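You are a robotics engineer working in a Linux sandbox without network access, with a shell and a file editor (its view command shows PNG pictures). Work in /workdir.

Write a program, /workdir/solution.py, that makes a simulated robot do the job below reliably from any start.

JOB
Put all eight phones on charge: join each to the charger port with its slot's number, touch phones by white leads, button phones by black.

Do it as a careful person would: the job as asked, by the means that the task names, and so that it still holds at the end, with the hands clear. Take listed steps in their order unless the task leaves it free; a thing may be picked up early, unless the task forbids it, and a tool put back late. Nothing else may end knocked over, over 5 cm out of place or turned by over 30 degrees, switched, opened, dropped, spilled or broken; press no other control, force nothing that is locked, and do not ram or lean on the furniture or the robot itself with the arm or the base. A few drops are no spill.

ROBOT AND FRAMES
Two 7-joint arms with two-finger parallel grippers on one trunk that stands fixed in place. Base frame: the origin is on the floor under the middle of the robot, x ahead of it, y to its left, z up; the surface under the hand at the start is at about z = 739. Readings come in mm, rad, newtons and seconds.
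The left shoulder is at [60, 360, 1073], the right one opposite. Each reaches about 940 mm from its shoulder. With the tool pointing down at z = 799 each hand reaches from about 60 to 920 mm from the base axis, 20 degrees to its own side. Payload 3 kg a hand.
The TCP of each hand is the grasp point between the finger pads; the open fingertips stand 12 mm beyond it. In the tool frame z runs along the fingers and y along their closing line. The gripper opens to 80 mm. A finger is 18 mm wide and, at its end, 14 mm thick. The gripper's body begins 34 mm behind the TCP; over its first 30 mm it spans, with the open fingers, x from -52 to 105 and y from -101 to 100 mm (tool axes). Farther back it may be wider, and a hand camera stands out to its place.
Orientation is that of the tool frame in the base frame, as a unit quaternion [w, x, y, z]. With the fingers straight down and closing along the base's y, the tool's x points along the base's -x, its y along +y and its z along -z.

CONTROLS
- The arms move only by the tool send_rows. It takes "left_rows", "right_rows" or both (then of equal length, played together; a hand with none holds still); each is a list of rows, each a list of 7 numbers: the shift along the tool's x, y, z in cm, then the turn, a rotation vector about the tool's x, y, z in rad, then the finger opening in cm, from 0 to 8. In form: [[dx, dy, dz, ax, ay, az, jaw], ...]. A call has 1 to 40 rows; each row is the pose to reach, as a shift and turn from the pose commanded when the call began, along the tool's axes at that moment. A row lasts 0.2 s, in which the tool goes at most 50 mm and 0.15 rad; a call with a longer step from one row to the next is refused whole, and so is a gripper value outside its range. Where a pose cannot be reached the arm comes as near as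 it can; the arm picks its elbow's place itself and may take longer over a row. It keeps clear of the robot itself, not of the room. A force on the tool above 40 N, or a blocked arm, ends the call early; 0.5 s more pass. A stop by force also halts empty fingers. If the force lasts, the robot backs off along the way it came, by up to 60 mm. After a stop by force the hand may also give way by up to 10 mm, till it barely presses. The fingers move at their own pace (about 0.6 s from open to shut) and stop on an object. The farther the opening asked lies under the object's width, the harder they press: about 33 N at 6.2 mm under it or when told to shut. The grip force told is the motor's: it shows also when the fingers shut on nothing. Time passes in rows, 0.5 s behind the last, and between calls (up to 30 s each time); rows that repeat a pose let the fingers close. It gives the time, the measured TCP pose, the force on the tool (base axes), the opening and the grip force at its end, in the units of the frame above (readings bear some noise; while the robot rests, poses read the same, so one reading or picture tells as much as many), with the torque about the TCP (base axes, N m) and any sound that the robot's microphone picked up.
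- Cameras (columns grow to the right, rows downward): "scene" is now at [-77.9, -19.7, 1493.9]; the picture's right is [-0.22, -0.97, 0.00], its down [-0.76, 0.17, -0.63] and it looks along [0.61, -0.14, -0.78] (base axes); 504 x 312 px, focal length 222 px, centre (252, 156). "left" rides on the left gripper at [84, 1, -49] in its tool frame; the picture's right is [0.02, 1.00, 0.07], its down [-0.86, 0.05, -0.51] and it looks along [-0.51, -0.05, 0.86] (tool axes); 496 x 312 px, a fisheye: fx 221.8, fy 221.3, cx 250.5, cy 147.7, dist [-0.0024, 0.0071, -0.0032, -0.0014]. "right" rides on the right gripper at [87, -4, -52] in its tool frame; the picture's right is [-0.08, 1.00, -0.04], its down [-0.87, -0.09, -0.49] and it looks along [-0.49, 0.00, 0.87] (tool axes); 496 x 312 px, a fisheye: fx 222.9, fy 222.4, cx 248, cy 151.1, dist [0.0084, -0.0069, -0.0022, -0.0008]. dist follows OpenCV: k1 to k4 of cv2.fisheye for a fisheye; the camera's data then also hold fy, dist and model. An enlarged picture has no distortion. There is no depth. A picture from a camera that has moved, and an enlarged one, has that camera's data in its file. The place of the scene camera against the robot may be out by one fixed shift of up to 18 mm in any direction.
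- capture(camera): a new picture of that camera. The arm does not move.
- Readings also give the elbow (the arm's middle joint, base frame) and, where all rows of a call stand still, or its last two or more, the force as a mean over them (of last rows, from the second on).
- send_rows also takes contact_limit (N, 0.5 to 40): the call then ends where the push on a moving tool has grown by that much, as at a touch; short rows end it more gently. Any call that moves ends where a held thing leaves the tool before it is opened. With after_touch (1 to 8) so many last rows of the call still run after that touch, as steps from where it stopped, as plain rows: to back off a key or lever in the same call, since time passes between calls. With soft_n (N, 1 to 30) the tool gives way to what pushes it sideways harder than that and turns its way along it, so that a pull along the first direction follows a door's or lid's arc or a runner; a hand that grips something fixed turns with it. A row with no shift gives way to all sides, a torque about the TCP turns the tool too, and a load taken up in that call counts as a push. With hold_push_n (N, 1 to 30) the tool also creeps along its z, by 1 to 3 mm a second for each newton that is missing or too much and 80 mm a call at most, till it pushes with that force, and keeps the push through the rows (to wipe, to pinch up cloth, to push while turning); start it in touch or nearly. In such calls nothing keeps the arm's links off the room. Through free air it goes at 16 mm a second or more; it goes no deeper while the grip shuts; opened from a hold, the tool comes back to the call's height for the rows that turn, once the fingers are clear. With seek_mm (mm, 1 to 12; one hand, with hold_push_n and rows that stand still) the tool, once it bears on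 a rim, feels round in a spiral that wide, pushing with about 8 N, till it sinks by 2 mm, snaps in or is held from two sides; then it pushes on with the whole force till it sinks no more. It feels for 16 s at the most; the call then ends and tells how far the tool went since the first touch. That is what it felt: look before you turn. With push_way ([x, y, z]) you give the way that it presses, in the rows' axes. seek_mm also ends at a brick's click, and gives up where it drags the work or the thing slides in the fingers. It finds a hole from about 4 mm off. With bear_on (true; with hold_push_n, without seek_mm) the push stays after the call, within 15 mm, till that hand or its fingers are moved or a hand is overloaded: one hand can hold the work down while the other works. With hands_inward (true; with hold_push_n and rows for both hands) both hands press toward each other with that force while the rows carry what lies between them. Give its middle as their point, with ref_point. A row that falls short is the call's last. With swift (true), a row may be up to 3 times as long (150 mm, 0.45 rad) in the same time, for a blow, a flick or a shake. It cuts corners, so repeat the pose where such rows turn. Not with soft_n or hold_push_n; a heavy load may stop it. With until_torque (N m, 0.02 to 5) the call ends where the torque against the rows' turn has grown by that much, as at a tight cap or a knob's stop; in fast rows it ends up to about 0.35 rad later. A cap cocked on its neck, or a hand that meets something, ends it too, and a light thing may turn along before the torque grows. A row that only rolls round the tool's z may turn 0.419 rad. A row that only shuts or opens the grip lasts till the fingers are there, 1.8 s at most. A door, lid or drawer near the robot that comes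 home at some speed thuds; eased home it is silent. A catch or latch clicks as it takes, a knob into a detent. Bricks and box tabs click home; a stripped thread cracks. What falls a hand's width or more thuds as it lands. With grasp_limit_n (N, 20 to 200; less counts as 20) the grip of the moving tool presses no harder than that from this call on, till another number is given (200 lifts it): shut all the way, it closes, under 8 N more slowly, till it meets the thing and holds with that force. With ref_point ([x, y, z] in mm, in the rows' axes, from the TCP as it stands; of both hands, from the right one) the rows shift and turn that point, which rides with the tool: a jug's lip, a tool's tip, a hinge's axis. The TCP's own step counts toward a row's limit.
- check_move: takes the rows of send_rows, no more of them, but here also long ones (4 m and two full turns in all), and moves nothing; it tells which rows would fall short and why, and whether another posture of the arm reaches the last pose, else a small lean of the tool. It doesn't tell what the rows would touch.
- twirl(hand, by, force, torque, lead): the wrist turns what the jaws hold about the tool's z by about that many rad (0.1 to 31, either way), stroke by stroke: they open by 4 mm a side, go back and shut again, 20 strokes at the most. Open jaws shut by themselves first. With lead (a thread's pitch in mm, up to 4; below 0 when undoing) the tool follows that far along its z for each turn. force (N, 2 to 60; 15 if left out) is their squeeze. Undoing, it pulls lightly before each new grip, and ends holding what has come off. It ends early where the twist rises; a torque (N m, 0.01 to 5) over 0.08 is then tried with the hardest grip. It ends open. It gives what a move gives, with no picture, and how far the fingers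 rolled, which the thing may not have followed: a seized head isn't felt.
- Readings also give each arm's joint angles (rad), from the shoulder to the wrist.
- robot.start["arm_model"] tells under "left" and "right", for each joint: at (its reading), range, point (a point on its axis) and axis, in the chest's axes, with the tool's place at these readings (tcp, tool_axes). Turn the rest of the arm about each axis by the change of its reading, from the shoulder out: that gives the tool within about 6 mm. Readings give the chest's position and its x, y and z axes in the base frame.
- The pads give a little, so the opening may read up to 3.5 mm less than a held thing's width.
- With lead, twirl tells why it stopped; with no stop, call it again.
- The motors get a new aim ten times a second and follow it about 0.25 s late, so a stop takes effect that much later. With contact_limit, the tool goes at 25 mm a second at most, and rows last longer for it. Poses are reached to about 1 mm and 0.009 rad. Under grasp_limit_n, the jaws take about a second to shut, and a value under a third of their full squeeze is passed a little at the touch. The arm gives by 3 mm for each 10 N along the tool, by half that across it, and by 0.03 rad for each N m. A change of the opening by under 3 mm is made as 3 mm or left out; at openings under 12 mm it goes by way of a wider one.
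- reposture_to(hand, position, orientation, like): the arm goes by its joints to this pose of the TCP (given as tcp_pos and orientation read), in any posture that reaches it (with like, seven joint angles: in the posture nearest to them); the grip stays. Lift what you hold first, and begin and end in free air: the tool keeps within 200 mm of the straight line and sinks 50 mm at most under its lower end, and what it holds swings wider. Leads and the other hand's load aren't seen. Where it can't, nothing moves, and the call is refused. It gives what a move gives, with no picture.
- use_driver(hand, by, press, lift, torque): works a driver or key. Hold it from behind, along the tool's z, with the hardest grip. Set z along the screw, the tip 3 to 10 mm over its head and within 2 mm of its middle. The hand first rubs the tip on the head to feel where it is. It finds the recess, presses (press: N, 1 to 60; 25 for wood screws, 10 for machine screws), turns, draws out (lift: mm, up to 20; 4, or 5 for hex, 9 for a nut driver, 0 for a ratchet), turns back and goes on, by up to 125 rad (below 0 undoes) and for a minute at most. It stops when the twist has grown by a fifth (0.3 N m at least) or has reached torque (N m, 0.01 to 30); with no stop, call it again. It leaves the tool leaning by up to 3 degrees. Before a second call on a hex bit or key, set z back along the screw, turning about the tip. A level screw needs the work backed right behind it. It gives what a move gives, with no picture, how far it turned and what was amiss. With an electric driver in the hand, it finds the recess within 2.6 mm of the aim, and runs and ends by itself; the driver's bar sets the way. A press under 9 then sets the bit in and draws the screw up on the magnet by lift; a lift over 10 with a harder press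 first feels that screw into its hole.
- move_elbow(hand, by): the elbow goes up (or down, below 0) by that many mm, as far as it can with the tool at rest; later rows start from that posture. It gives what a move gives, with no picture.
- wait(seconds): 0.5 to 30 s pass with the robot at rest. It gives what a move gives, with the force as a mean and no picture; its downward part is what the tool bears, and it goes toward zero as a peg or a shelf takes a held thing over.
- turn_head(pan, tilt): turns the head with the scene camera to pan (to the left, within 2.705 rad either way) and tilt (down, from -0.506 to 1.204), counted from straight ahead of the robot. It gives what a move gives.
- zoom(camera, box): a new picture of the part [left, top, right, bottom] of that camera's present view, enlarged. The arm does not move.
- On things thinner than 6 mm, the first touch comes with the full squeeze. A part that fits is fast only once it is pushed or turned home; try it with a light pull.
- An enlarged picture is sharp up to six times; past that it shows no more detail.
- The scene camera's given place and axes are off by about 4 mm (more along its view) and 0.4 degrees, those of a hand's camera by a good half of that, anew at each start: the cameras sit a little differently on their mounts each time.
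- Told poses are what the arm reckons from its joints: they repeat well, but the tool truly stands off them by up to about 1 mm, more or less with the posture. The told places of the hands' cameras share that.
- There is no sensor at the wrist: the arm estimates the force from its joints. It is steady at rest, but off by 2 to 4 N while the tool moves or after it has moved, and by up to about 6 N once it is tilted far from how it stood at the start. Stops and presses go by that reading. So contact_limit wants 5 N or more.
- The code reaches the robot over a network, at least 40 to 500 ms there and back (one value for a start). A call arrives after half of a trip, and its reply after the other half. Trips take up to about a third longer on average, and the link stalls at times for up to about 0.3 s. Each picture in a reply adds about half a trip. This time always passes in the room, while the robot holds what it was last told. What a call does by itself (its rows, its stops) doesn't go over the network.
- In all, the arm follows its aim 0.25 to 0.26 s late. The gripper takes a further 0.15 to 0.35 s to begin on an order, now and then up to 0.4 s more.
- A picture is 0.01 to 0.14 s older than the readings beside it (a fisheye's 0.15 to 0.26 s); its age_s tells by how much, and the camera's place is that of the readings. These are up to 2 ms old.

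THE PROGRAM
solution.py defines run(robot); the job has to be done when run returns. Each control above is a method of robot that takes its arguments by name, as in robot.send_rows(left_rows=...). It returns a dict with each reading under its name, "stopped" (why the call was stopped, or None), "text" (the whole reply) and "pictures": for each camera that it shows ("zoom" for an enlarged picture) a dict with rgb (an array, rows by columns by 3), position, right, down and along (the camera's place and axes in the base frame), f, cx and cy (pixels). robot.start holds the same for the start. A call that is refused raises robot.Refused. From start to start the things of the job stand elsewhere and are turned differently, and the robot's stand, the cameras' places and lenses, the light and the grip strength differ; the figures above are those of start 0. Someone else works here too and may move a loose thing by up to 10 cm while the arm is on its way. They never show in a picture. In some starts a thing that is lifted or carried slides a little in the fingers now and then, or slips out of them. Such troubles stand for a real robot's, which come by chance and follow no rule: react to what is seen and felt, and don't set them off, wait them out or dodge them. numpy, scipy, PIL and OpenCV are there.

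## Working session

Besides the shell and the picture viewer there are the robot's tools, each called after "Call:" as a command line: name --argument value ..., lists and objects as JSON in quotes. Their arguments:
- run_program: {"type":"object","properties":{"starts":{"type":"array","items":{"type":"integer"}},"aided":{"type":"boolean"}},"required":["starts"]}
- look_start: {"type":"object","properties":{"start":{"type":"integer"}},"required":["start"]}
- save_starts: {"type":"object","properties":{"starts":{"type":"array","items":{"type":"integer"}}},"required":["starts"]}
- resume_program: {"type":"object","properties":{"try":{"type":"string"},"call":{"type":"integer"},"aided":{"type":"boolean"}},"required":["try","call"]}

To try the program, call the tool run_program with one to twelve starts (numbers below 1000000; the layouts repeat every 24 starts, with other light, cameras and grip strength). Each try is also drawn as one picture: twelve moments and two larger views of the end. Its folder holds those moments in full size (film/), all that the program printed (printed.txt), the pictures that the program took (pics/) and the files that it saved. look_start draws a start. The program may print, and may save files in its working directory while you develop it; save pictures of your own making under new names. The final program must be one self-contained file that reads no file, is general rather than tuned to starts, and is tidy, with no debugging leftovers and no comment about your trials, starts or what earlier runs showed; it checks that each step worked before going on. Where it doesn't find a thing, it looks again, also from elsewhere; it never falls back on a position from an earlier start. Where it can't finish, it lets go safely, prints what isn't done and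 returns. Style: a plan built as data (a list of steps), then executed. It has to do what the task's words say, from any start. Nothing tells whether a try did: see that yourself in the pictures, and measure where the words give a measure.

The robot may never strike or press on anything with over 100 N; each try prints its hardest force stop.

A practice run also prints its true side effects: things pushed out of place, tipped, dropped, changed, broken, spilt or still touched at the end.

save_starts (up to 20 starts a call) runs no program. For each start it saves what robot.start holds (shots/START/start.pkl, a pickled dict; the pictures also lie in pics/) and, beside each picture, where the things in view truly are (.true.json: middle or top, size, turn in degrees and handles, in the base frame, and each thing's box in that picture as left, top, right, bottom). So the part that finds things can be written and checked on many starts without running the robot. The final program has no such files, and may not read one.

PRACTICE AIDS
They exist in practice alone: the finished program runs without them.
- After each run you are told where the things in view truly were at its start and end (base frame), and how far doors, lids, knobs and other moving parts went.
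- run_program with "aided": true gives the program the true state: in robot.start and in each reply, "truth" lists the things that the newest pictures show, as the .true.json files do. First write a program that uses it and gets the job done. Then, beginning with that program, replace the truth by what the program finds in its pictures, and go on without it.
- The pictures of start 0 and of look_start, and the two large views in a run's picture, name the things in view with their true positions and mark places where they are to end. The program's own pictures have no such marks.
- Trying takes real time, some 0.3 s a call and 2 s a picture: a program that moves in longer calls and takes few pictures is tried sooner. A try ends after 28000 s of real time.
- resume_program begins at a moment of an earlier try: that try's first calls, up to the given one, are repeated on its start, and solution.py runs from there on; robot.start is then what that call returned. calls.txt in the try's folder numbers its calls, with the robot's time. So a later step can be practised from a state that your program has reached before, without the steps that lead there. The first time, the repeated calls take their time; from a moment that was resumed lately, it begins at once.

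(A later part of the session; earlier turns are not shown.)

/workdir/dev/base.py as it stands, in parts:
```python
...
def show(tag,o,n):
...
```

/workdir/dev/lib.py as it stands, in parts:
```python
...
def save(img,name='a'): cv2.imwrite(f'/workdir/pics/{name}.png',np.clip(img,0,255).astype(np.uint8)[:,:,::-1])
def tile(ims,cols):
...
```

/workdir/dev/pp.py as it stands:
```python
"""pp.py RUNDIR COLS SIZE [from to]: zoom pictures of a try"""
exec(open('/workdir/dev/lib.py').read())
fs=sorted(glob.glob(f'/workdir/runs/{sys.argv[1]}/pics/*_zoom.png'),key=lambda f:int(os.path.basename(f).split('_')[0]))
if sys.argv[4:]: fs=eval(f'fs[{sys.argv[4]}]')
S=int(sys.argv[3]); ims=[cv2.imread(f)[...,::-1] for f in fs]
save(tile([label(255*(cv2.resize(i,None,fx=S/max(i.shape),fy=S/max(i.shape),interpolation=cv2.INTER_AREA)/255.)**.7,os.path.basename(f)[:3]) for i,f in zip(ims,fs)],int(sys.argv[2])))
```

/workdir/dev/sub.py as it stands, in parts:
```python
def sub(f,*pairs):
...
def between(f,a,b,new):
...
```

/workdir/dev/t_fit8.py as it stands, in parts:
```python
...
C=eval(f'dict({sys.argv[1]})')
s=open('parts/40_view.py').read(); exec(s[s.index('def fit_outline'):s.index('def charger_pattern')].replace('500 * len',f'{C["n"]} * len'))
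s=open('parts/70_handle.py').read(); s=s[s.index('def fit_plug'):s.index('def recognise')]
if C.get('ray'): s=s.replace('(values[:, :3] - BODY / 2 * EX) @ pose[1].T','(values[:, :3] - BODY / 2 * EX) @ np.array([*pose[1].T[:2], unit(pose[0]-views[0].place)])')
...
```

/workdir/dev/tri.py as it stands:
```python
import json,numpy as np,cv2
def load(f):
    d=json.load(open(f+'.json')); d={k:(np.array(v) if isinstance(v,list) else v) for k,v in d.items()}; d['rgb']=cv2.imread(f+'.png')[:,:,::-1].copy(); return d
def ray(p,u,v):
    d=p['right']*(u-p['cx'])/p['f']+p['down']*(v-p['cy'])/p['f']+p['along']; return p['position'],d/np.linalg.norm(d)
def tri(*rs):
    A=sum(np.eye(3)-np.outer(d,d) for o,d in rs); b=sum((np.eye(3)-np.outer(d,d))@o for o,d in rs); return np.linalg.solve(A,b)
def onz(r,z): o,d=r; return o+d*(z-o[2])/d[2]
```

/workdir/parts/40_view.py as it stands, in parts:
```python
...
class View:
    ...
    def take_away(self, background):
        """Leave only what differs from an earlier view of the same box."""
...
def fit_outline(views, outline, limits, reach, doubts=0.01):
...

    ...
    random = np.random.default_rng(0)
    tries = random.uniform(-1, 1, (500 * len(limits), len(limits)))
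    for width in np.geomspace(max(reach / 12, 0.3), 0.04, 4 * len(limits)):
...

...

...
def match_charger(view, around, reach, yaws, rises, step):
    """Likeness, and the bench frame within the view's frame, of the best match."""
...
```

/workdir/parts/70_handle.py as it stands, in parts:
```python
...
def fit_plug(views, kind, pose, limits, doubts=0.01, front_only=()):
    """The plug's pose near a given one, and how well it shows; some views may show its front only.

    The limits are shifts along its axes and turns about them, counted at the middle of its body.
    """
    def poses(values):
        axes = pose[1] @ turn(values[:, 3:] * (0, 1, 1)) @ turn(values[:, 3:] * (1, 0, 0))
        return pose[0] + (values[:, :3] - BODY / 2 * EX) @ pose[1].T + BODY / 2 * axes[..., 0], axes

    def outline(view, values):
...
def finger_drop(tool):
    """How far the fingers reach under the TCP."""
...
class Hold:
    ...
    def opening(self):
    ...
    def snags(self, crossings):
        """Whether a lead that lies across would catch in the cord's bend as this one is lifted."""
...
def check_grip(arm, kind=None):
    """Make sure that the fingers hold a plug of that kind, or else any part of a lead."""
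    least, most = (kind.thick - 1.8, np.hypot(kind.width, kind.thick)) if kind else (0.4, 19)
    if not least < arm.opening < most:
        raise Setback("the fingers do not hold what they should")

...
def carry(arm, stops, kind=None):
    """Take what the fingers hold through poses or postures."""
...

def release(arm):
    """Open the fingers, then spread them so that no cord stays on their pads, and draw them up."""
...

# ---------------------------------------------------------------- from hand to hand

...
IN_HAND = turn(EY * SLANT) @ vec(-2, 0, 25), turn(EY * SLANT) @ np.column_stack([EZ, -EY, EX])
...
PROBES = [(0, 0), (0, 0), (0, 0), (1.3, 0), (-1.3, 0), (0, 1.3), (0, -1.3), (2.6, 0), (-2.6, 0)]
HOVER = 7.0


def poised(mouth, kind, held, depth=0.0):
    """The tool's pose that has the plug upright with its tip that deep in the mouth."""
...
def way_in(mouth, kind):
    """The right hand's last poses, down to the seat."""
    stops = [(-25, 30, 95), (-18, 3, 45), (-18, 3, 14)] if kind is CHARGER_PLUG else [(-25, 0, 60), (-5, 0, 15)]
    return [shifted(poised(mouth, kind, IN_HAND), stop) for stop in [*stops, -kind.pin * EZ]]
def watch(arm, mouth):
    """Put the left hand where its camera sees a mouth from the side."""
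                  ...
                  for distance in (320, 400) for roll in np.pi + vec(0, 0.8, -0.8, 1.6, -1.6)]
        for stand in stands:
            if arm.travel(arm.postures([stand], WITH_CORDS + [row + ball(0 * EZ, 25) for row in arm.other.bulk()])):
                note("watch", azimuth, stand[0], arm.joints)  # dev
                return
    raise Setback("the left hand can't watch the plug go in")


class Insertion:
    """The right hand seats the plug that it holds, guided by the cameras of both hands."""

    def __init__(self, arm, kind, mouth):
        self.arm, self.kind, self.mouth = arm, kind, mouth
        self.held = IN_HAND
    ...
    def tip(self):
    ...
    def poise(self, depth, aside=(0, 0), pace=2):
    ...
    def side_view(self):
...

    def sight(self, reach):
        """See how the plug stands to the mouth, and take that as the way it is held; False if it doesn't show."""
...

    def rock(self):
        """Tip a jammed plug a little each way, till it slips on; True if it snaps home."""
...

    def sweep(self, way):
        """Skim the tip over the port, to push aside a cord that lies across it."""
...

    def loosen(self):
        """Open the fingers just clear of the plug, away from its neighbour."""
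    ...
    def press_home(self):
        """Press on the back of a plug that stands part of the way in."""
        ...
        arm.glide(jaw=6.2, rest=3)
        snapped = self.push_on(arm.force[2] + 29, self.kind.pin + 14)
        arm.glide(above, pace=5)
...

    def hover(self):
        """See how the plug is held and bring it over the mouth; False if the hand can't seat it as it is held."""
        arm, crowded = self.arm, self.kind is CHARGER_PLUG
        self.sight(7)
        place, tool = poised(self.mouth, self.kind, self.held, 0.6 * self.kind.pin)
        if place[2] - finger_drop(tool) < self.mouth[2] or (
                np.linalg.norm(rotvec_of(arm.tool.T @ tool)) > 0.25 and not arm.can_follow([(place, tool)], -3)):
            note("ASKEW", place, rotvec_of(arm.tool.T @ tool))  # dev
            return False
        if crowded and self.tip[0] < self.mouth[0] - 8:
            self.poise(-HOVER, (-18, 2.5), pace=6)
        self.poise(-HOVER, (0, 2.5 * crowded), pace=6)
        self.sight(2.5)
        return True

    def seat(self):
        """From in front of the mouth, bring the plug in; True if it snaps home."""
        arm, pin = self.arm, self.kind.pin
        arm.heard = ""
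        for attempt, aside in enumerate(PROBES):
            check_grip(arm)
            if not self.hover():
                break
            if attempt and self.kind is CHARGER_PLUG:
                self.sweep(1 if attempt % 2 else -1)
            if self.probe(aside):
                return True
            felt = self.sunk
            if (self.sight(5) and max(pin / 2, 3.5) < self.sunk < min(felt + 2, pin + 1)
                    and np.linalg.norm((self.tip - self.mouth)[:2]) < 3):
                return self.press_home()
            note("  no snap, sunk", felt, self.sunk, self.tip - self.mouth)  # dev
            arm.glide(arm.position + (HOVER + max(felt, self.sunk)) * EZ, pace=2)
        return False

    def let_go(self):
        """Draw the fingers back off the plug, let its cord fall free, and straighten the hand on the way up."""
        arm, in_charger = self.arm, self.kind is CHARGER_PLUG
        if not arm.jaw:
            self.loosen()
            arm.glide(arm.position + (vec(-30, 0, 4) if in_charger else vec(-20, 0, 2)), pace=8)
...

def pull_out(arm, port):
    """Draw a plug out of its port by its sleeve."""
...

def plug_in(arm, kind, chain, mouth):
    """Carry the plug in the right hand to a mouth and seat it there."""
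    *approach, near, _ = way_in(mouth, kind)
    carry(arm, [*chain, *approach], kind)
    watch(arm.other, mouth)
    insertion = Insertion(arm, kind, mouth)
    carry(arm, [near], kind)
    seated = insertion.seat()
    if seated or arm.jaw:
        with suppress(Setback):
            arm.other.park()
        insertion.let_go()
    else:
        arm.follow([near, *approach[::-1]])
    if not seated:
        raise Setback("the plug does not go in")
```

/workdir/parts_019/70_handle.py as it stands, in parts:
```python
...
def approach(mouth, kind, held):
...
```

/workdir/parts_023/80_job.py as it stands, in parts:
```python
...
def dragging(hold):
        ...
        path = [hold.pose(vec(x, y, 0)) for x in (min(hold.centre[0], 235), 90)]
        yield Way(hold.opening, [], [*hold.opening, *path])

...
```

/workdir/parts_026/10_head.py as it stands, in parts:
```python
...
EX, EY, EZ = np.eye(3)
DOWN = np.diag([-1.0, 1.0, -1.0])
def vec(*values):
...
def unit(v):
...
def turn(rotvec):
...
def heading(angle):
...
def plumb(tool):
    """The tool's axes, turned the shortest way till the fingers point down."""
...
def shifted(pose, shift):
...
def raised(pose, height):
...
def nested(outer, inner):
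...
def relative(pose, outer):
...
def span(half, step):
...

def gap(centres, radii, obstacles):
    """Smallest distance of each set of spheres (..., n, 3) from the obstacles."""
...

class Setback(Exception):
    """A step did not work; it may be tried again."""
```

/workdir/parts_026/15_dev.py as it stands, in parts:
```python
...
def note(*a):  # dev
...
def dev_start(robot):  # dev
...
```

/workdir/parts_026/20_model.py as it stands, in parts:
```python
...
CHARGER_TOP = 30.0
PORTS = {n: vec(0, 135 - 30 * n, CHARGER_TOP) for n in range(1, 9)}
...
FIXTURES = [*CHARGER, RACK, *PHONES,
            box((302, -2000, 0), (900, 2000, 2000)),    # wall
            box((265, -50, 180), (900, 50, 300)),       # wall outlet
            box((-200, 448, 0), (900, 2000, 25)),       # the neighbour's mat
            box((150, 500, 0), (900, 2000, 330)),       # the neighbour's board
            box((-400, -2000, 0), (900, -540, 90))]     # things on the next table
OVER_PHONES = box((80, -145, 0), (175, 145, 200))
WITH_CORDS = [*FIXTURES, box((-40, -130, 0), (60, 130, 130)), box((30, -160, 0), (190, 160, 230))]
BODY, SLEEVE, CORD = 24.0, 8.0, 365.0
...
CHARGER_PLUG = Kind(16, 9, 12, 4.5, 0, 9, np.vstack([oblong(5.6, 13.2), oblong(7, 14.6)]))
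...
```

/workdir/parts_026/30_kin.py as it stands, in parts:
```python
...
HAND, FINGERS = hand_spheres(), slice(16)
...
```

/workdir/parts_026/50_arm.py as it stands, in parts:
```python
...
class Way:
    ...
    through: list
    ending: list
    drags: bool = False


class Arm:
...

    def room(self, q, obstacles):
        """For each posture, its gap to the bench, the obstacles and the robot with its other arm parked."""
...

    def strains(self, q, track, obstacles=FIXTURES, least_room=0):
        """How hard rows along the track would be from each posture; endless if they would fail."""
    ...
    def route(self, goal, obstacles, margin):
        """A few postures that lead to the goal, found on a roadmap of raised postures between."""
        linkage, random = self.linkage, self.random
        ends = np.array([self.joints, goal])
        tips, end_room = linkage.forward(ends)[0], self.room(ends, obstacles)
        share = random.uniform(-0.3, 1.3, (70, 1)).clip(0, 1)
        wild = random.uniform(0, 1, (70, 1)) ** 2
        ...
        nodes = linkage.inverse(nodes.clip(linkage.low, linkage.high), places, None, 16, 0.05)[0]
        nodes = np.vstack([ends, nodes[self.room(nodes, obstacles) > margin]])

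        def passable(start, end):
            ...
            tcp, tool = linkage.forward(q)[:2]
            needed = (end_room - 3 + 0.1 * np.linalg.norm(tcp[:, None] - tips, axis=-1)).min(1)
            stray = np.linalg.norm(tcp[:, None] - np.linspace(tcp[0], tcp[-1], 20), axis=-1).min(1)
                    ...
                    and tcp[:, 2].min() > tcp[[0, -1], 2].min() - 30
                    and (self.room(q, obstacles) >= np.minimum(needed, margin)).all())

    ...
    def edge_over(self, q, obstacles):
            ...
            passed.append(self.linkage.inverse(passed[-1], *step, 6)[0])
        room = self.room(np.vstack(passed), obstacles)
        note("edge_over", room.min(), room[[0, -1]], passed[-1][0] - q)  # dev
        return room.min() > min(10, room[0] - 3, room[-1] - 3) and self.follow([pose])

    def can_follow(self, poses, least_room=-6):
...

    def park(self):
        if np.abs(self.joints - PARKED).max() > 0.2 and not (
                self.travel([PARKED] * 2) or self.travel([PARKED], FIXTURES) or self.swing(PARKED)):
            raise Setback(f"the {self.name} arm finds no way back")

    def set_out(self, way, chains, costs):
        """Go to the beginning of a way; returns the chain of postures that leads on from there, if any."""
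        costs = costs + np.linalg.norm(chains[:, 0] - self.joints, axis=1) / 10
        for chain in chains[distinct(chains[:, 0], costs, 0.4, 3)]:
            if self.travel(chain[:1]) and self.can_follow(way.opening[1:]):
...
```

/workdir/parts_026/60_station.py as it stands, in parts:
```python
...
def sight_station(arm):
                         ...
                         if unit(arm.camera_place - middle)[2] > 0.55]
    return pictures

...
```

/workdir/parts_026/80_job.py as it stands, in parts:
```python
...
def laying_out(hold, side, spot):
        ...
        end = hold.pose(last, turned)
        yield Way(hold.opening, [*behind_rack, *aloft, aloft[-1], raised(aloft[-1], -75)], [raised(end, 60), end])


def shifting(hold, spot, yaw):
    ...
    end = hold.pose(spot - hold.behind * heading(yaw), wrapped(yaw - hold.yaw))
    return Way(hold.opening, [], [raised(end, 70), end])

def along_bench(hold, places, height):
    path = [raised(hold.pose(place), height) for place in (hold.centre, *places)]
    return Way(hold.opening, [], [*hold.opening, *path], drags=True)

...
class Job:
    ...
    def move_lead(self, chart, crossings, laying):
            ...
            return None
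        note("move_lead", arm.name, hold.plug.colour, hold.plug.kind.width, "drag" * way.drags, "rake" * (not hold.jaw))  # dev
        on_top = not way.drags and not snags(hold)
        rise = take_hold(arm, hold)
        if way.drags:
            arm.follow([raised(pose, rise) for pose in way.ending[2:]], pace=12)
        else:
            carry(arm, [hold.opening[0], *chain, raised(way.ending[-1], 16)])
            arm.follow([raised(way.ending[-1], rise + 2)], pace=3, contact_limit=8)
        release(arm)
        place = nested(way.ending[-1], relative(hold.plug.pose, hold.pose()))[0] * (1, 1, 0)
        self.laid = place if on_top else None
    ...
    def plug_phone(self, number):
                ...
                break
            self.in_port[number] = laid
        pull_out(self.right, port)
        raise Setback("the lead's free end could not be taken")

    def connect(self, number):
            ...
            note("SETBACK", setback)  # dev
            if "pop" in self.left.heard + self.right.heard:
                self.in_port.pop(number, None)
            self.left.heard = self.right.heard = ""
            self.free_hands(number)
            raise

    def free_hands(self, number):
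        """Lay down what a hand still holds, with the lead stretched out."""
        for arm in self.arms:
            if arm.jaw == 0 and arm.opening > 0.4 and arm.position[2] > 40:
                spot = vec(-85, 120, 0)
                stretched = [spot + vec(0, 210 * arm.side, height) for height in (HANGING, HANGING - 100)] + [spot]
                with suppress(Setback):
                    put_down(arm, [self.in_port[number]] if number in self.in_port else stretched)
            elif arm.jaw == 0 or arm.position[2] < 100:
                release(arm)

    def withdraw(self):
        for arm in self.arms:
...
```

```bash
cd /workdir && python - <<'E'
exec(open('dev/sub.py').read())
sub('40_view.py','(500 * len(limits), len(limits))','((1200 if views[0].keen else 500) * len(limits), len(limits))')
sub('70_handle.py',
'''    The limits are shifts along its axes and turns about them, counted at the middle of its body.
    """
''','''    The limits are shifts along its axes and turns about them, counted at the middle of its body.
    Where views of its front are to tell its distance, the third shift runs along the first view's sight.
    """
    ways = np.array([*pose[1].T[:2], unit(pose[0] - views[0].place) if front_only else pose[1][:, 2]])

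''',
'(values[:, :3] - BODY / 2 * EX) @ pose[1].T +','(values[:, :3] - BODY / 2 * EX) @ ways +',
'''    least, most = (kind.thick - 1.8, np.hypot(kind.width, kind.thick)) if kind else (0.4, 19)
''','''    least, most = (kind.thick - 1.8, np.hypot(kind.width, kind.thick)) if kind else (0.4, 19)
    least = kind.width - 2.3 if kind and arm.name == "right" else least
''',
'"""Make sure that the fingers hold a plug of that kind, or else any part of a lead."""',
'"""Make sure that the fingers hold a plug of that kind (the right ones by its edges), or any part of a lead."""')
between('70_handle.py','def release(arm):','# ---------------------------------------------------------------- from hand to hand','''def release(arm, away=0 * EZ):
    """Open the fingers; spread them and move them away from the cord, so that it can't stay on them; go up."""
    arm.glide(jaw=min(max(arm.opening + 10, 20), 80), rest=2)
    arm.glide(arm.position + 10 * EZ)
    room = gap(placed(HAND[FINGERS], arm.position, arm.tool), HAND[FINGERS, 3], FIXTURES)
    arm.glide(jaw=np.clip(10 + 2 * room, arm.jaw, 80), rest=3)
    places = [arm.position + 30 * away, arm.position + 55 * away + 30 * EZ]
    if away.any() and arm.can_follow([(place, arm.tool) for place in places], 5):
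        arm.glide(*places, pace=5, contact_limit=10)
    arm.glide(vec(*arm.position[:2], max(arm.position[2], 112)), pace=30)


def lay_down(arm, pose, away):
    """Lower a lead gently to the bench, or till its cord is taut, and let go."""
    arm.follow([pose], pace=5, contact_limit=8)
    if np.linalg.norm(arm.position - pose[0]) > 12: note("EARLY", arm.position - pose[0], arm.force)  # dev
    release(arm, away)


def put_down(arm, places):
    """Take the lead by some places to a spot on the bench and let go of it, or else where the hand is."""
    note("PUT DOWN", arm.name, arm.opening, places[-1])  # dev
    with suppress(Setback):
        arm.other.park()
        for turned in (0, 0.8, -0.8, 1.6, -1.6):
            tool = turn(EZ * turned) @ plumb(arm.tool)
            low = places[-1] + 38 * EZ, tool
            through = [(arm.position + vec(-40, 0, 60), plumb(arm.tool)), *((place, tool) for place in places[:-1])]
            chain = arm.onward(through, [raised(low, 70), low])
            if chain:
                carry(arm, chain)
                return lay_down(arm, low, unit((places[-1] - places[-2]) * (0, 1, 0)))
    release(arm)


''')
between('70_handle.py','    def sight(self, reach):','    def rock(self):','''    def sight(self):
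        """See how the plug stands to the mouth, and take that as the way it is held; False if it doesn't show."""
        arm, kind = self.arm, self.kind
        own, side = views = arm.look((self.mouth + self.tip) / 2 + 12 * EZ, 33), self.side_view()
        for view, error, limits in zip(views, self.camera_errors, (vec(0, 3.3, 2), vec(2.8, 0, 2.5))):
            if self.sunk < -4:
                found, score = find_rim(view, self.mouth, kind.rim, limits)
                ray = unit(self.mouth - view.place)
                error[:] = np.cross(ray, np.cross(found - self.mouth, ray)) if score > 0.5 else error
                note("  mouth", error, score)  # dev
            view.place, view.keen = view.place - error, True
        side.take_away(self.background)
        pose, roll = nested(arm.measured(), self.held), 0.84 * (arm.opening > kind.width)
        pose, _ = fit_plug([own], kind, pose, vec(11, 3.5, 0, roll, 0, 0.1), vec(5, 1, 1, 1, 1, 3) / 100)
        pose, score = fit_plug(views, kind, pose, vec(1.5, 0.3, 12, 0, 0.6, 0.01), vec(1, 1, 30, 1, 40, 1) / 100, [side])
        if score > 0.55:
            self.held = relative(pose, arm.measured())
        return score > 0.55

    def push_on(self, unloaded, most, travel):
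        """Push down step by step till the force has grown that much; True once the plug snaps home."""
        arm = self.arm
        for _ in range(int(travel / 2.5)):
            if ("snap" in arm.heard or np.linalg.norm(arm.force - unloaded) > most
                    or not arm.glide(arm.position - 2.5 * EZ, pace=1.5)):
                break
            note("  push", self.sunk, arm.force, arm.opening)  # dev
        return "snap" in arm.heard

''')
between('70_handle.py','    def sweep(self, way):','    def loosen(self):','''    def sweep(self, backward):
        """Skim the tip over the mouth, to push aside a cord that lies across it."""
        start, end = (PORT_SWEEPS if self.kind is CHARGER_PLUG else SOCKET_SWEEPS)[backward]
        for depth, aside in ((-14, start), (-1.5, start), (-0.9, end)):
            self.poise(depth, aside, pace=6)

    def probe(self, aside):
        """Lower the plug and push, harder once it has entered; True if it snaps home, and is still lightly pressed."""
        arm, pin = self.arm, self.kind.pin
        self.poise(-1.9, aside)
        aim = 2 * vec(*aside) - (self.tip - self.mouth)[:2]
        self.poise(-1.3, aim)
        unloaded = arm.force
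        self.poise(5, aim, pace=1.5)
        note("  probe", aside, self.sunk, arm.force - unloaded, self.tip - self.mouth)  # dev
        snapped = self.push_on(unloaded, 13, pin + 10) or self.sunk > 1.2 and (
            self.push_on(unloaded, 18, pin + 5) or self.rock() or self.push_on(unloaded, 27, pin))
        if snapped: note("SEATED", self.kind.width, aside, self.sunk, (arm.force - unloaded)[2], self.tip - self.mouth)  # dev
        arm.glide(vec(*arm.position[:2], arm.measured()[0][2] - 2.5 * snapped), pace=4)
        return snapped

''')
sub('70_handle.py','self.push_on(arm.force[2] + 29, self.kind.pin + 14)','self.push_on(arm.force, 29, self.kind.pin + 14)',
'HOVER = 7.0\n','''PORT_SWEEPS = [((-38, 12), (7, 2.5)), ((20, 12), (-7, 2.5))]
SOCKET_SWEEPS = [((9, 24), (-3, -13)), ((9, -24), (-3, 13))]
HOVER = 7.0
''')
between('70_handle.py','    def hover(self):','def pull_out(arm, port):','''    def hover(self):
        """Bring the plug over the mouth till two sights agree; False if the hand can't seat it as it is held."""
        arm, crowded = self.arm, self.kind is CHARGER_PLUG
        self.sight()
        for _ in range(3):
            place, tool = poised(self.mouth, self.kind, self.held, 0.6 * self.kind.pin)
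            askew = np.linalg.norm(self.held[1][:, 0] - IN_HAND[1][:, 0])
            if (place[2] - finger_drop(tool) < self.mouth[2] or askew > (0.6 if crowded else 0.35)
                    or askew > 0.25 and not arm.can_follow([(place, tool)], -3)):
                note("ASKEW", place, askew)  # dev
                self.held = IN_HAND
                return False
            if crowded and self.tip[0] < self.mouth[0] - 8:
                self.poise(-HOVER, (-18, 2.5), pace=6)
            self.poise(-HOVER, (0, 2.5 * crowded), pace=6)
            expected = self.tip
            if self.sight() and np.linalg.norm(self.tip - expected) < 2.2:
                break
            note("RESIGHT", self.tip - expected)  # dev
        return True

    def seat(self):
        """From above the mouth, bring the plug in; True if it snaps home."""
        arm, pin = self.arm, self.kind.pin
        above, near, _ = way_in(self.mouth, self.kind)[-3:]
        arm.heard = ""
        for attempt, aside in enumerate(PROBES):
            carry(arm, [above, near] if attempt else [near], self.kind)
            if not self.hover():
                continue
            if attempt or not self.kind.pin_round:
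                self.sweep(attempt % 2)
            if self.probe(aside):
                return True
            felt = self.sunk
            if (felt > max(pin / 2, 3.5) - 2 and self.sight() and max(pin / 2, 3.5) < self.sunk < min(felt + 2, pin + 1)
                    and np.linalg.norm((self.tip - self.mouth)[:2]) < 3):
                return self.press_home()
            note("  no snap, sunk", felt, self.sunk, self.tip - self.mouth)  # dev
            arm.glide(arm.position + (HOVER + max(felt, self.sunk)) * EZ, pace=2)
        return False

    def let_go(self):
        """Draw the fingers back off the plug, let its cord fall free, and straighten the hand on the way up."""
        arm, in_charger = self.arm, self.kind is CHARGER_PLUG
        if not arm.jaw:
            self.loosen()
            arm.glide(arm.position + (vec(-30, 0, 6) if in_charger else vec(-20, 0, 4)), pace=8)
        with suppress(Setback):
            arm.other.park()
        for jaw in (38, 59, 80) if in_charger else ():
            arm.glide(arm.position + 12 * EY, jaw=jaw, rest=1)
        position, tool = arm.position, arm.tool
        arm.follow([(position + shift, turn(EY * angle) @ tool)
                    for shift, angle in (((-12, 4, 45), 0.1), ((-26, 10, 128), 0.4))])


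''')
between('70_handle.py','def plug_in(arm',None,'''def plug_in(arm, kind, chain, mouth):
    """Carry the plug in the right hand to a mouth and seat it there."""
    *approach, near, _ = way_in(mouth, kind)
    carry(arm, [*chain, *approach], kind)
    watch(arm.other, mouth)
    insertion = Insertion(arm, kind, mouth)
    seated = insertion.seat()
    if seated or arm.jaw:
        insertion.let_go()
    else:
        arm.follow([near, *approach[::-1]])
    if not seated:
        raise Setback("the plug does not go in")


''')
# clearance
between('10_head.py','def gap(centres','class Setback','''def gaps(centres, radii, obstacles):
    """For each obstacle, the smallest distance of each set of spheres (..., n, 3) from it; below 0 inside."""
    beyond = (np.abs(centres - row[:3]) - row[3:6] for row in obstacles)
    return [(np.linalg.norm(out.clip(0), axis=-1) + out.max(-1).clip(None, 0) - row[6] - radii).min(-1)
            for out, row in zip(beyond, obstacles)]


def gap(centres, radii, obstacles):
    return np.min(gaps(centres, radii, obstacles), 0)


''')
between('50_arm.py','    def room(self, q, obstacles):','    def strains(self','''    def rooms(self, q, obstacles):
        """The gaps of each posture to the bench, to each obstacle and to the robot with its other arm parked."""
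        centres, radii = self.spheres(q)
        links = np.arange(len(radii)) < len(Linkage.LINK_RADII)
        padded = radii + 10 * links
        rooms = [(centres[..., 2] - padded).min(1) + 3, *gaps(centres, padded, obstacles),
                 gap(centres[:, links], radii[links], [OVER_PHONES])]
        centres, radii = centres[:, radii > 15], radii[radii > 15]
        from_shoulder = np.linalg.norm(centres[:, None, 8:] - centres[:, :2, None], axis=-1)
        rooms += [(from_shoulder - radii[8:]).min((1, 2)) - 93, gap(centres[:, 4:], radii[4:], self.body)]
        return np.column_stack(rooms)

    def room(self, q, obstacles):
        return self.rooms(q, obstacles).min(1)

''')
sub('50_arm.py',
'''"""A few postures that lead to the goal, found on a roadmap of raised postures between."""''',
'''"""A few postures that lead to the goal, found on a roadmap of raised postures between.

        The obstacles begin with the fixtures, which always get a wide berth.
        """''',
'''        tips, end_room = linkage.forward(ends)[0], self.room(ends, obstacles)
''','''        tips, end_rooms = linkage.forward(ends)[0], self.rooms(ends, obstacles)
        margins = np.where(np.arange(end_rooms.shape[1]) <= len(FIXTURES), 16 + margin / 2, margin)
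''',
'nodes[self.room(nodes, obstacles) > margin]','nodes[(self.rooms(nodes, obstacles) > margins).all(1)]',
'''(end_room - 3 + 0.1 * np.linalg.norm(tcp[:, None] - tips, axis=-1)).min(1)''','''(end_rooms - 3 + 0.1 * np.linalg.norm(tcp[:, None] - tips, axis=-1, keepdims=True)).min(1)''',
'(self.room(q, obstacles) >= np.minimum(needed, margin)).all()','(self.rooms(q, obstacles) >= np.minimum(needed, margins)).all()',
'''        room = self.room(np.vstack(passed), obstacles)
        note("edge_over", room.min(), room[[0, -1]], passed[-1][0] - q)  # dev
        return room.min() > min(10, room[0] - 3, room[-1] - 3) and self.follow([pose])
''','''        rooms = self.rooms(np.vstack(passed), obstacles)
        note("edge_over", rooms.min(), passed[-1][0] - q)  # dev
        return (rooms > np.minimum(10, rooms[[0, -1]].min(0) - 3)).all() and self.follow([pose])
''')
between('50_arm.py','    def park(self):','    def set_out(self','''    def park(self):
        for obstacles in (WITH_CORDS, WITH_CORDS, FIXTURES, FIXTURES):
            if np.abs(self.joints - PARKED).max() < 0.2 or self.travel([PARKED] * 2, obstacles):
                return
            note("NOPARK", self.name, self.position)  # dev
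            self.glide(self.position + vec(-15, 15 * self.side, 50), pace=5, contact_limit=10)
        raise Setback(f"the {self.name} arm finds no way back")

''')
between('60_station.py','    for stand in stands:\n        if not arm.travel','    return pictures','''    for stand in stands:
        if not any(arm.travel(arm.postures([shifted(stand, aside * arm.side * EY)]), FIXTURES)
                   for aside in (0, 50, 100, 150)):
            continue
        if likeness < 0.65:
            likeness, frame = match_charger(arm.look(CHARGER_TOP * EZ, 190), 0 * EZ, (50, 50),
                                            np.radians(span(4, 0.5)), span(21, 3), 2)
            arm.set_frame(nested(arm.frame, frame) if likeness >= 0.65 else arm.frame)
        else:
            pictures += [arm.look(middle, radius).picture for middle, radius in sights
                         if unit(arm.camera_place - middle)[2] > 0.55]
''')
sub('50_arm.py','''    ending: list
    drags: bool = False
''','''    ending: list
    away: np.ndarray = None   # where it lays a lead down: the direction away from the trailing cord
''')
sub('80_job.py',
'''        yield Way(hold.opening, [*behind_rack, *aloft, aloft[-1], raised(aloft[-1], -75)], [raised(end, 60), end])
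''','''        yield Way(hold.opening, [*behind_rack, *aloft, aloft[-1], raised(aloft[-1], -75)], [raised(end, 60), end],
                  np.sign(last - hang) * EY)
''',
'    return Way(hold.opening, [], [raised(end, 70), end])','    return Way(hold.opening, [], [shifted(end, 70 * EZ - 70 * heading(yaw)), end], heading(yaw))',
'[*hold.opening, *path], drags=True)','[*hold.opening, *path])',
'''"drag" * way.drags,''','''"drag" * (way.away is None),''',
'''        on_top = not way.drags and not snags(hold)
''','''        on_top = way.away is not None and not snags(hold)
''',
'''        if way.drags:
            arm.follow([raised(pose, rise) for pose in way.ending[2:]], pace=12)
        else:
            carry(arm, [hold.opening[0], *chain, raised(way.ending[-1], 16)])
            arm.follow([raised(way.ending[-1], rise + 2)], pace=3, contact_limit=8)
        release(arm)
''','''        if way.away is None:
            arm.follow([raised(pose, rise) for pose in way.ending[2:]], pace=12)
            release(arm)
        else:
            carry(arm, [hold.opening[0], *chain])
            lay_down(arm, raised(way.ending[-1], rise + 2), way.away)
''',
'''            self.in_port[number] = laid
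''','''            self.in_port[number] = laid
            if "pop" in self.left.heard + self.right.heard:
                raise Setback("the lead was pulled out of its port")
''',
'''            if "pop" in self.left.heard + self.right.heard:
                self.in_port.pop(number, None)
            self.left.heard = self.right.heard = ""
            self.free_hands(number)
            raise
''','''            self.free_hands(number)
            if "pop" in self.left.heard + self.right.heard:
                self.in_port.pop(number, None)
            self.left.heard = self.right.heard = ""
            raise
''',
'''                spot = vec(-85, 120, 0)
                stretched = [spot + vec(0, 210 * arm.side, height) for height in (HANGING, HANGING - 100)] + [spot]
                with suppress(Setback):
                    put_down(arm, [self.in_port[number]] if number in self.in_port else stretched)
''','''                if number in self.in_port and "pop" not in self.left.heard + self.right.heard:
                    put_down(arm, [PORTS[number] + (-50, 0, 320), PORTS[number] + (-75, 150, 240), self.in_port[number]])
                else:
                    hang = vec(-85, 120 + 210 * arm.side, HANGING)
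                    put_down(arm, [hang, hang - 100 * EZ, vec(-85, 120, 0)])
''')
E
python dev/chk.py; grep -n "drags" parts/*.py
```

```text
undefined set() unused {None, '__init__', '__getattr__', '_', 'connect', 'clear_view', 'time'}
```

```bash
cd /workdir && python - <<'E'
exec(open('dev/sub.py').read())
between('70_handle.py','def put_down(arm, places):','# ---------------------------------------------------------------- from hand to hand','''def put_down(arm, places):
    """Take the lead by some places to a spot on the bench and let go of it, if there is a way."""
    note("PUT DOWN", arm.name, arm.opening, places[-1])  # dev
    arm.other.park()
    for turned in (0, 0.8, -0.8, 1.6, -1.6):
        tool = turn(EZ * turned) @ plumb(arm.tool)
        low = places[-1] + 38 * EZ, tool
        through = [(arm.position + vec(-40, 0, 60), plumb(arm.tool)), *((place, tool) for place in places[:-1])]
        chain = arm.onward(through, [raised(low, 70), low])
        if chain:
            carry(arm, chain)
            return lay_down(arm, low, np.sign(places[-1] - places[0]) * EY)


''')
between('80_job.py','    def free_hands(self, number):','    def withdraw(self):','''    def way_down(self, arm, number):
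        """Places by which a lead that is given up comes clear of the others and down to the bench."""
        if "pop" in self.left.heard + self.right.heard:
            self.in_port.pop(number, None)
        if number in self.in_port:
            return [PORTS[number] + (-50, 0, 320), PORTS[number] + (-75, 150, 240), self.in_port[number]]
        hang = vec(-85, 120 + 210 * arm.side, HANGING)
        return [hang, hang - 100 * EZ, vec(-85, 120, 0)]

    def free_hands(self, number):
        """Lay down what a hand still holds."""
        for arm in self.arms:
            for _ in range(2):
                if arm.jaw == 0 and arm.opening > 0.4 and arm.position[2] > 40:
                    with suppress(Setback):
                        put_down(arm, self.way_down(arm, number))
            if arm.jaw == 0 or arm.position[2] < 100:
                release(arm)

''')
E
cat > dev/x_rel.py <<'E'
def run(robot):
    robot, job, first = dev_start(robot)
    L, R = job.arms
    R.jaw = 0
    def pics():
        L.look(vec(-85, 162, 50), 130); R.look(R.position + 10 * R.tool[:, 2], 110)
    lay_down(R, (vec(-85, 162, 15), R.tool), EY)
    watch(L, vec(-85, 162, 30))
    pics()
E
python dev/mk.py 026_start38 611 dev/x_rel.py
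```

```text
state 571
```

Call:
resume_program --try "026_start38" --call 611

```text
start 38: the program ran to its end; ended at 941 s after 10 calls; force stops 0; side effects: none; picture: runs/028_start38/film.png
truly, at the start (base frame, mm): charging lead middle [538.0, 218.0, 752.0]; charger plug middle [502.0, 114.0, 750.0], turned 174.0 degrees; phone plug middle [544.0, 111.0, 750.0], turned 174.0 degrees; charging lead middle [542.0, 283.0, 748.0]; charger plug middle [557.0, 173.0, 750.0], turned -161.0 degrees; phone plug middle [597.0, 188.0, 750.0], turned -161.0 degrees; charging lead middle [507.0, -450.0, 748.0]; charger plug middle [499.0, -340.0, 750.0], turned -6.0 degrees; phone plug middle [540.0, -345.0, 750.0], turned -6.0 degrees; charging lead middle [659.0, -365.0, 748.0]; phone plug middle [701.0, -264.0, 750.0], turned -11.0 degrees; charging lead middle [310.0, 194.0, 748.0]; charger plug middle [318.0, 83.0, 750.0], turned -165.0 degrees; phone plug middle [359.0, 91.0, 751.0], turned -165.0 degrees; charging lead middle [446.0, 292.0, 748.0]; charger plug middle [437.0, 182.0, 750.0], turned -174.0 degrees
truly, at the end (base frame, mm): charging lead middle [538.0, 218.0, 752.0]; charger plug middle [502.0, 114.0, 750.0], turned 174.0 degrees; phone plug middle [544.0, 111.0, 750.0], turned 174.0 degrees; charging lead middle [542.0, 283.0, 748.0]; charger plug middle [557.0, 173.0, 750.0], turned -161.0 degrees; phone plug middle [597.0, 188.0, 750.0], turned -161.0 degrees; charging lead middle [460.0, 3.0, 769.0]; charger plug middle [437.0, 158.0, 750.0], turned -138.0 degrees; button phone middle [553.0, 49.0, 817.0], turned -90.0 degrees; charging connector middle [392.0, 434.0, 762.0], turned -90.0 degrees; earphone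 connector middle [440.0, 434.0, 762.0], turned -90.0 degrees; touch phone middle [625.0, 49.0, 834.0], turned -90.0 degrees; main board middle [544.0, 431.0, 760.0], turned -90.0 degrees; torch diode middle [395.0, 494.0, 762.0], turned -90.0 degrees; rear camera middle [445.0, 494.0, 762.0], turned -90.0 degrees; earpiece middle [345.0, 495.0, 761.0], turned -90.0 degrees
```

```bash
cd /workdir && python dev/pp.py 028_start38 6 300; cat runs/028_start38/log.txt | cut -c1-150; python dev/calls.py 026 42 980 992 | cut -c1-100; grep REFUSED runs/026_start42/log.txt | cut -c1-40
```

```text
[619 940s] watch 1.40 [-55.75 349.17 169.55] [-0.56 -0.29  0.68  2.78  0.98  0.9  -2.41]
980 r sen 2 13 54 cam 180 tilt 31 jaw 15  
981 l rep -12 297 223 cam 90 tilt 13 jaw 25  
982 l rep -226 808 432 cam -133 tilt 1 jaw 25  
983 r sen 1 14 55 cam 180 tilt 31 jaw 18  
984 r sen -28 13 58 cam 180 tilt 31 jaw 18  
985 r sen -29 26 58 cam 180 tilt 31 jaw 38  
986 r sen -28 38 59 cam 180 tilt 31 jaw 59  
987 r sen -28 49 59 cam 180 tilt 31 jaw 79  
988 r sen -54 60 186 cam 180 tilt 8 jaw 80  
989 r rep -50 84 198 cam -174 tilt 7 jaw 76 F 5 -12 -10  ['51 N']
990 r rep -44 59 285 cam 180 tilt 4 jaw 74 pop 
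991 r rep -134 -476 432 cam 141 tilt 0 jaw 74  
992 l rep -1 214 390 cam 90 tilt 11 jaw 25  
[2291 3041s] REFUSED reposture_to it fou
```

View /workdir/pics/a.png

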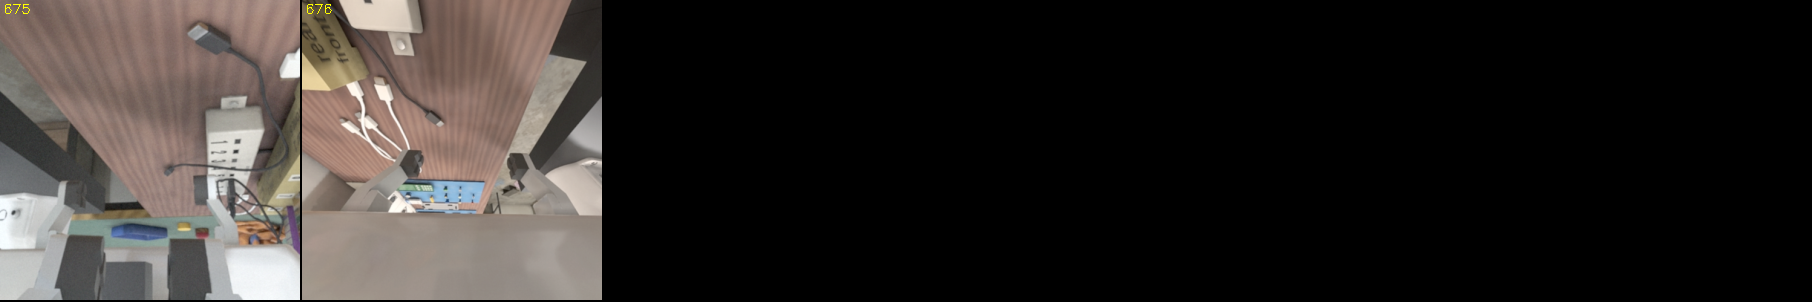

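```bash
cd /workdir && cat > dev/x_rel.py <<'E'
def run(robot):
    robot, job, first = dev_start(robot)
    L, R = job.arms
    R.jaw = 0
    def pics():
        L.look(R.position + vec(-10, 0, 30), 150); R.look(R.position + 10 * R.tool[:, 2], 110); robot.zoom(camera="scene", box=[190, 90, 314, 190])
    pics()
    R.glide(R.position + 0.7 * EY, jaw=max(R.opening + 3.3, 12.2), rest=2)
    R.glide(R.position + vec(-30, 0, 4), pace=8); pics()
    for jaw in (38, 59, 80): R.glide(R.position + 12 * EY, jaw=jaw, rest=1)
    pics()
    position, tool = R.position, R.tool
    R.follow([(position + shift, turn(EY * angle) @ tool) for shift, angle in (((-12, 4, 45), 0.1), ((-26, 10, 128), 0.4))]); pics()
    note(R.glide(R.position + vec(0, 100, 100), pace=5, contact_limit=6), R.position, R.force); pics()
E
python dev/mk.py 026_start42 980 dev/x_rel.py
```

```text
state 904
```

Call:
resume_program --try "026_start42" --call 980

```text
start 42: the program ran to its end; ended at 1299 s after 22 calls; force stops 0; side effects: ch lead7 is still touched; picture: runs/029_start42/film.png
truly, at the start (base frame, mm): charging lead middle [626.0, 144.0, 749.0]; charger plug middle [586.0, 41.0, 751.0], turned 170.0 degrees; phone plug middle [628.0, 35.0, 751.0], turned 170.0 degrees; charging lead middle [780.0, 41.0, 749.0]; charging lead middle [551.0, -495.0, 750.0]; charger plug middle [559.0, -379.0, 751.0], turned -13.0 degrees; phone plug middle [600.0, -403.0, 751.0], turned -8.0 degrees; charging lead middle [716.0, -438.0, 749.0]; charging lead middle [462.0, 158.0, 749.0]; charger plug middle [412.0, 59.0, 751.0], turned 164.0 degrees; phone plug middle [451.0, 45.0, 752.0], turned 164.0 degrees; charging lead middle [470.0, 60.0, 749.0]; charger plug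 middle [425.0, -42.0, 751.0], turned -164.0 degrees; phone plug middle [466.0, -33.0, 751.0], turned -164.0 degrees; charging lead middle [343.0, -453.0, 749.0]; charger plug middle [372.0, -346.0, 751.0], turned -26.0 degrees
truly, at the end (base frame, mm): charging lead middle [535.0, -74.0, 855.0]; charger plug middle [533.0, -162.0, 789.0], turned -93.0 degrees; phone plug middle [487.0, 15.0, 763.0], turned -105.0 degrees; charging lead middle [780.0, 41.0, 749.0]; charging lead middle [450.0, -630.0, 749.0]; charger plug middle [329.0, -627.0, 751.0], turned 80.0 degrees; charging lead middle [716.0, -438.0, 749.0]; charging lead middle [526.0, -309.0, 861.0]; charger plug middle [524.0, -284.0, 789.0], turned -94.0 degrees; phone plug middle [612.0, -316.0, 883.0], turned 84.0 degrees; charging lead middle [586.0, -228.0, 845.0]; charger plug middle [525.0, -254.0, 789.0], turned -94.0 degrees; phone plug middle [620.0, -229.0, 884.0], turned 87.0 degrees; charging lead middle [545.0, -190.0, 841.0]; charger plug middle [527.0, -222.0, 789.0], turned -95.0 degrees; phone plug middle [626.0, -141.0, 883.0], turned 176.0 degrees
```

```bash
cd /workdir && python dev/pp.py 029_start42 6 300; cat runs/029_start42/log.txt | cut -c1-150
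```

```text
[999 1298s] False [-54.11  69.73 196.42] [ 1.95 -2.07 -2.6 ]
```

View /workdir/pics/a.png

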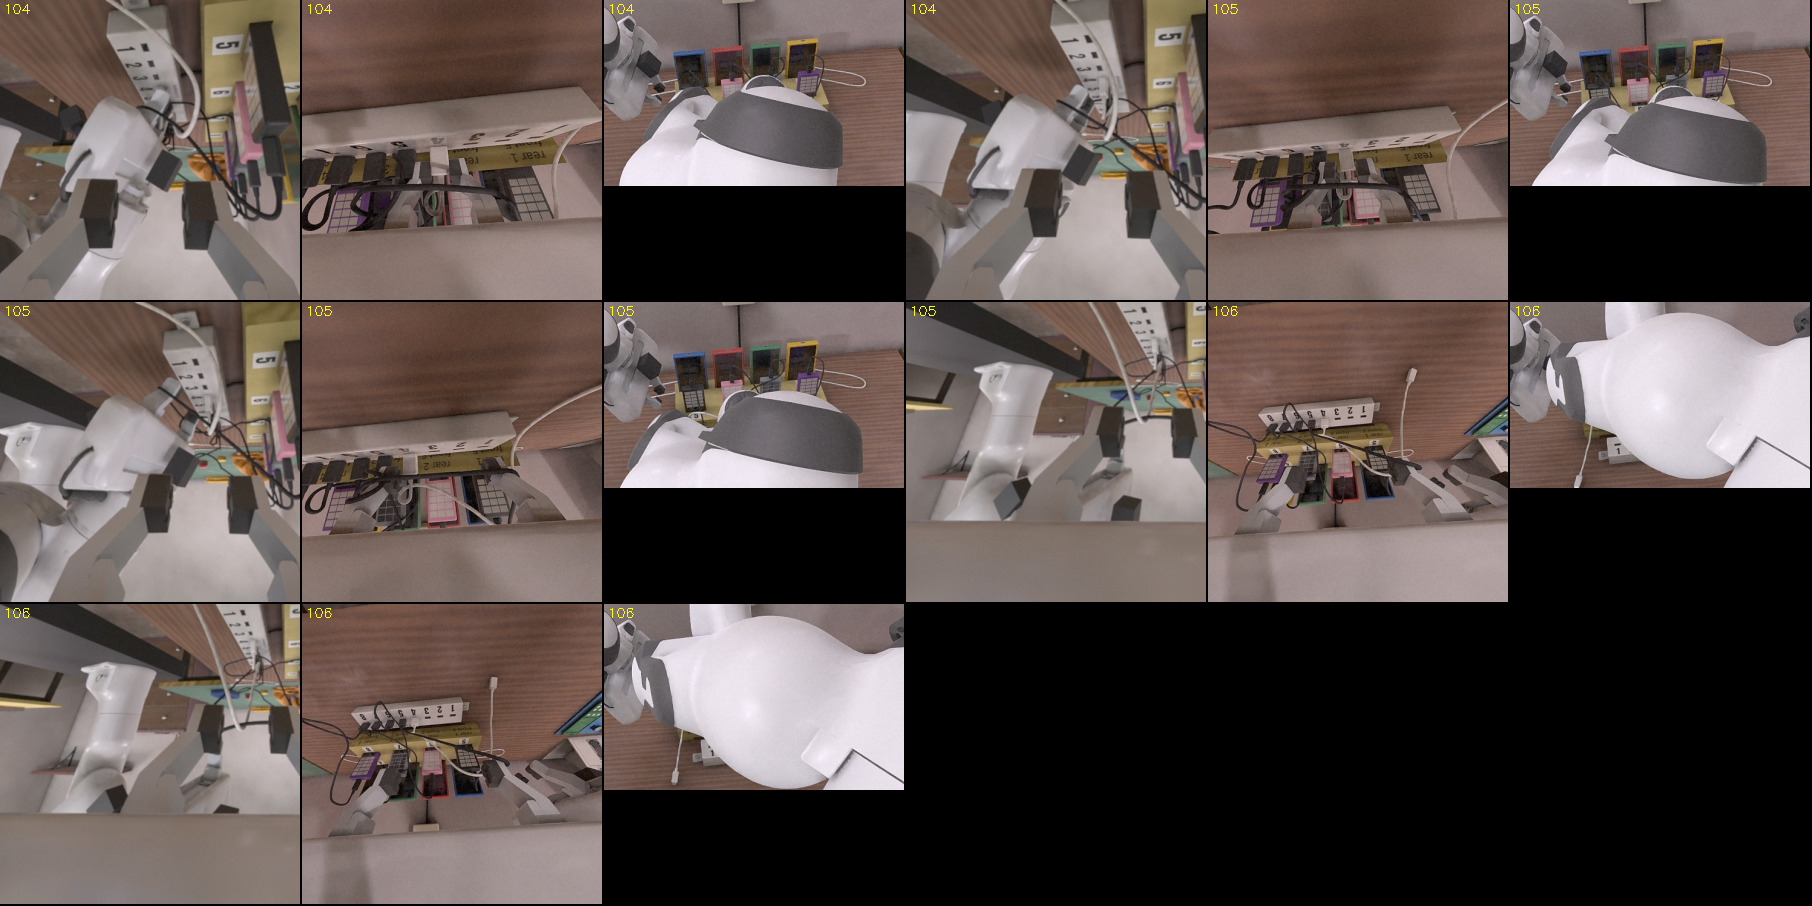

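```bash
cd /workdir && python - <<'E'
exec(open('/workdir/dev/lib.py').read())
fs=sorted(glob.glob('/workdir/runs/029_start42/pics/*_zoom.png'),key=lambda f:int(os.path.basename(f).split('_')[0]))
ims=[255*(cv2.imread(f)[...,::-1][130:380]/255.)**.6 for f in fs[1::3]]
f=sorted(glob.glob('/workdir/runs/026_start42/pics/*_zoom.png'),key=lambda f:int(os.path.basename(f).split('_')[0]))[-1]
ims.append(255*(cv2.imread(f)[...,::-1]/255.)**.6)
save(tile(ims,3))
E
```

```text
(no output)
```

View /workdir/pics/a.png

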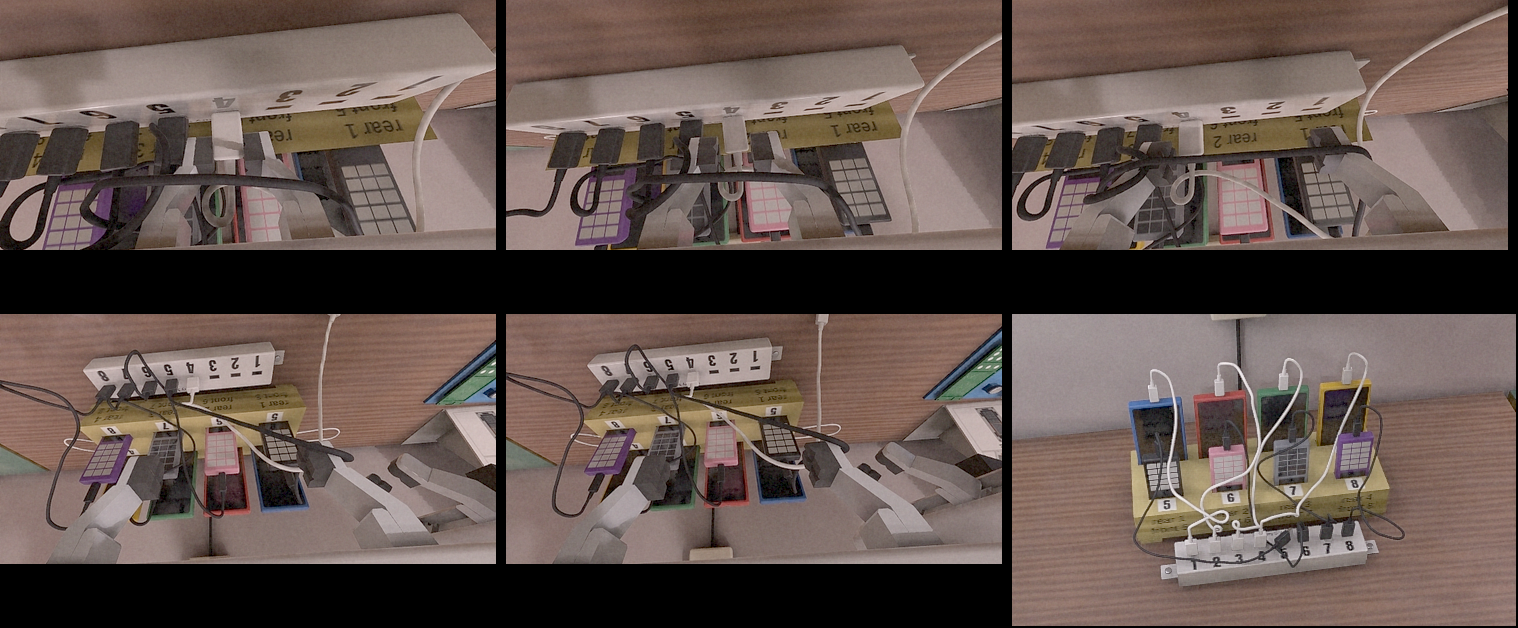

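```bash
cd /workdir && python - <<'E'
exec(open('dev/sub.py').read())
sub('70_handle.py','[(-25, 30, 95), (-18, 3, 45), (-18, 3, 14)]','[(-40, 30, 95), (-55, 12, 25), (-18, 3, 14)]')
between('70_handle.py','        position, tool = arm.position, arm.tool\n        arm.follow([(position + shift','def pull_out(arm, port):','''        self.back_out(vec(-30, 90, 280) if in_charger else vec(-60, 10, 190))

    def back_out(self, clear):
        """Go up gently; where a cord holds a finger back, give it slack and tip it off."""
        arm = self.arm
        position, tool = arm.position, arm.tool
        way = [(position + shift, turn(EY * angle) @ tool)
               for shift, angle in (((-12, 4, 45), 0.1), ((-26, 10, 128), 0.4), (clear, 0.5))]
        for roll in (0.4, -0.4, 0.7, -0.7):
            if arm.follow(way, pace=6, contact_limit=7) or not arm.reply["stopped"]:
                return
            note("HOOKED", arm.position, arm.force)  # dev
            slack = self.mouth + vec(12, 20, 95), turn(EZ * roll) @ tool
            arm.follow([slack], pace=6, jaw=12, contact_limit=12)
            way = [raised(slack, 130), way[-1]]
        raise Setback("a cord holds the hand back")


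''')
E
cat > dev/x_rel.py <<'E'
def run(robot):
    robot, job, first = dev_start(robot)
    L, R = job.arms
    R.jaw = 0
    ins = Insertion(R, CHARGER_PLUG, PORTS[4])
    f = R.follow
    def g(*a, **k):
        r = f(*a, **k)
        if "contact_limit" in k: R.look(R.position + 10 * R.tool[:, 2], 110); note(r, R.position, R.force)
        return r
    R.follow = g
    ins.let_go()
E
python dev/mk.py 026_start42 980 dev/x_rel.py
```

```text
state 904
```

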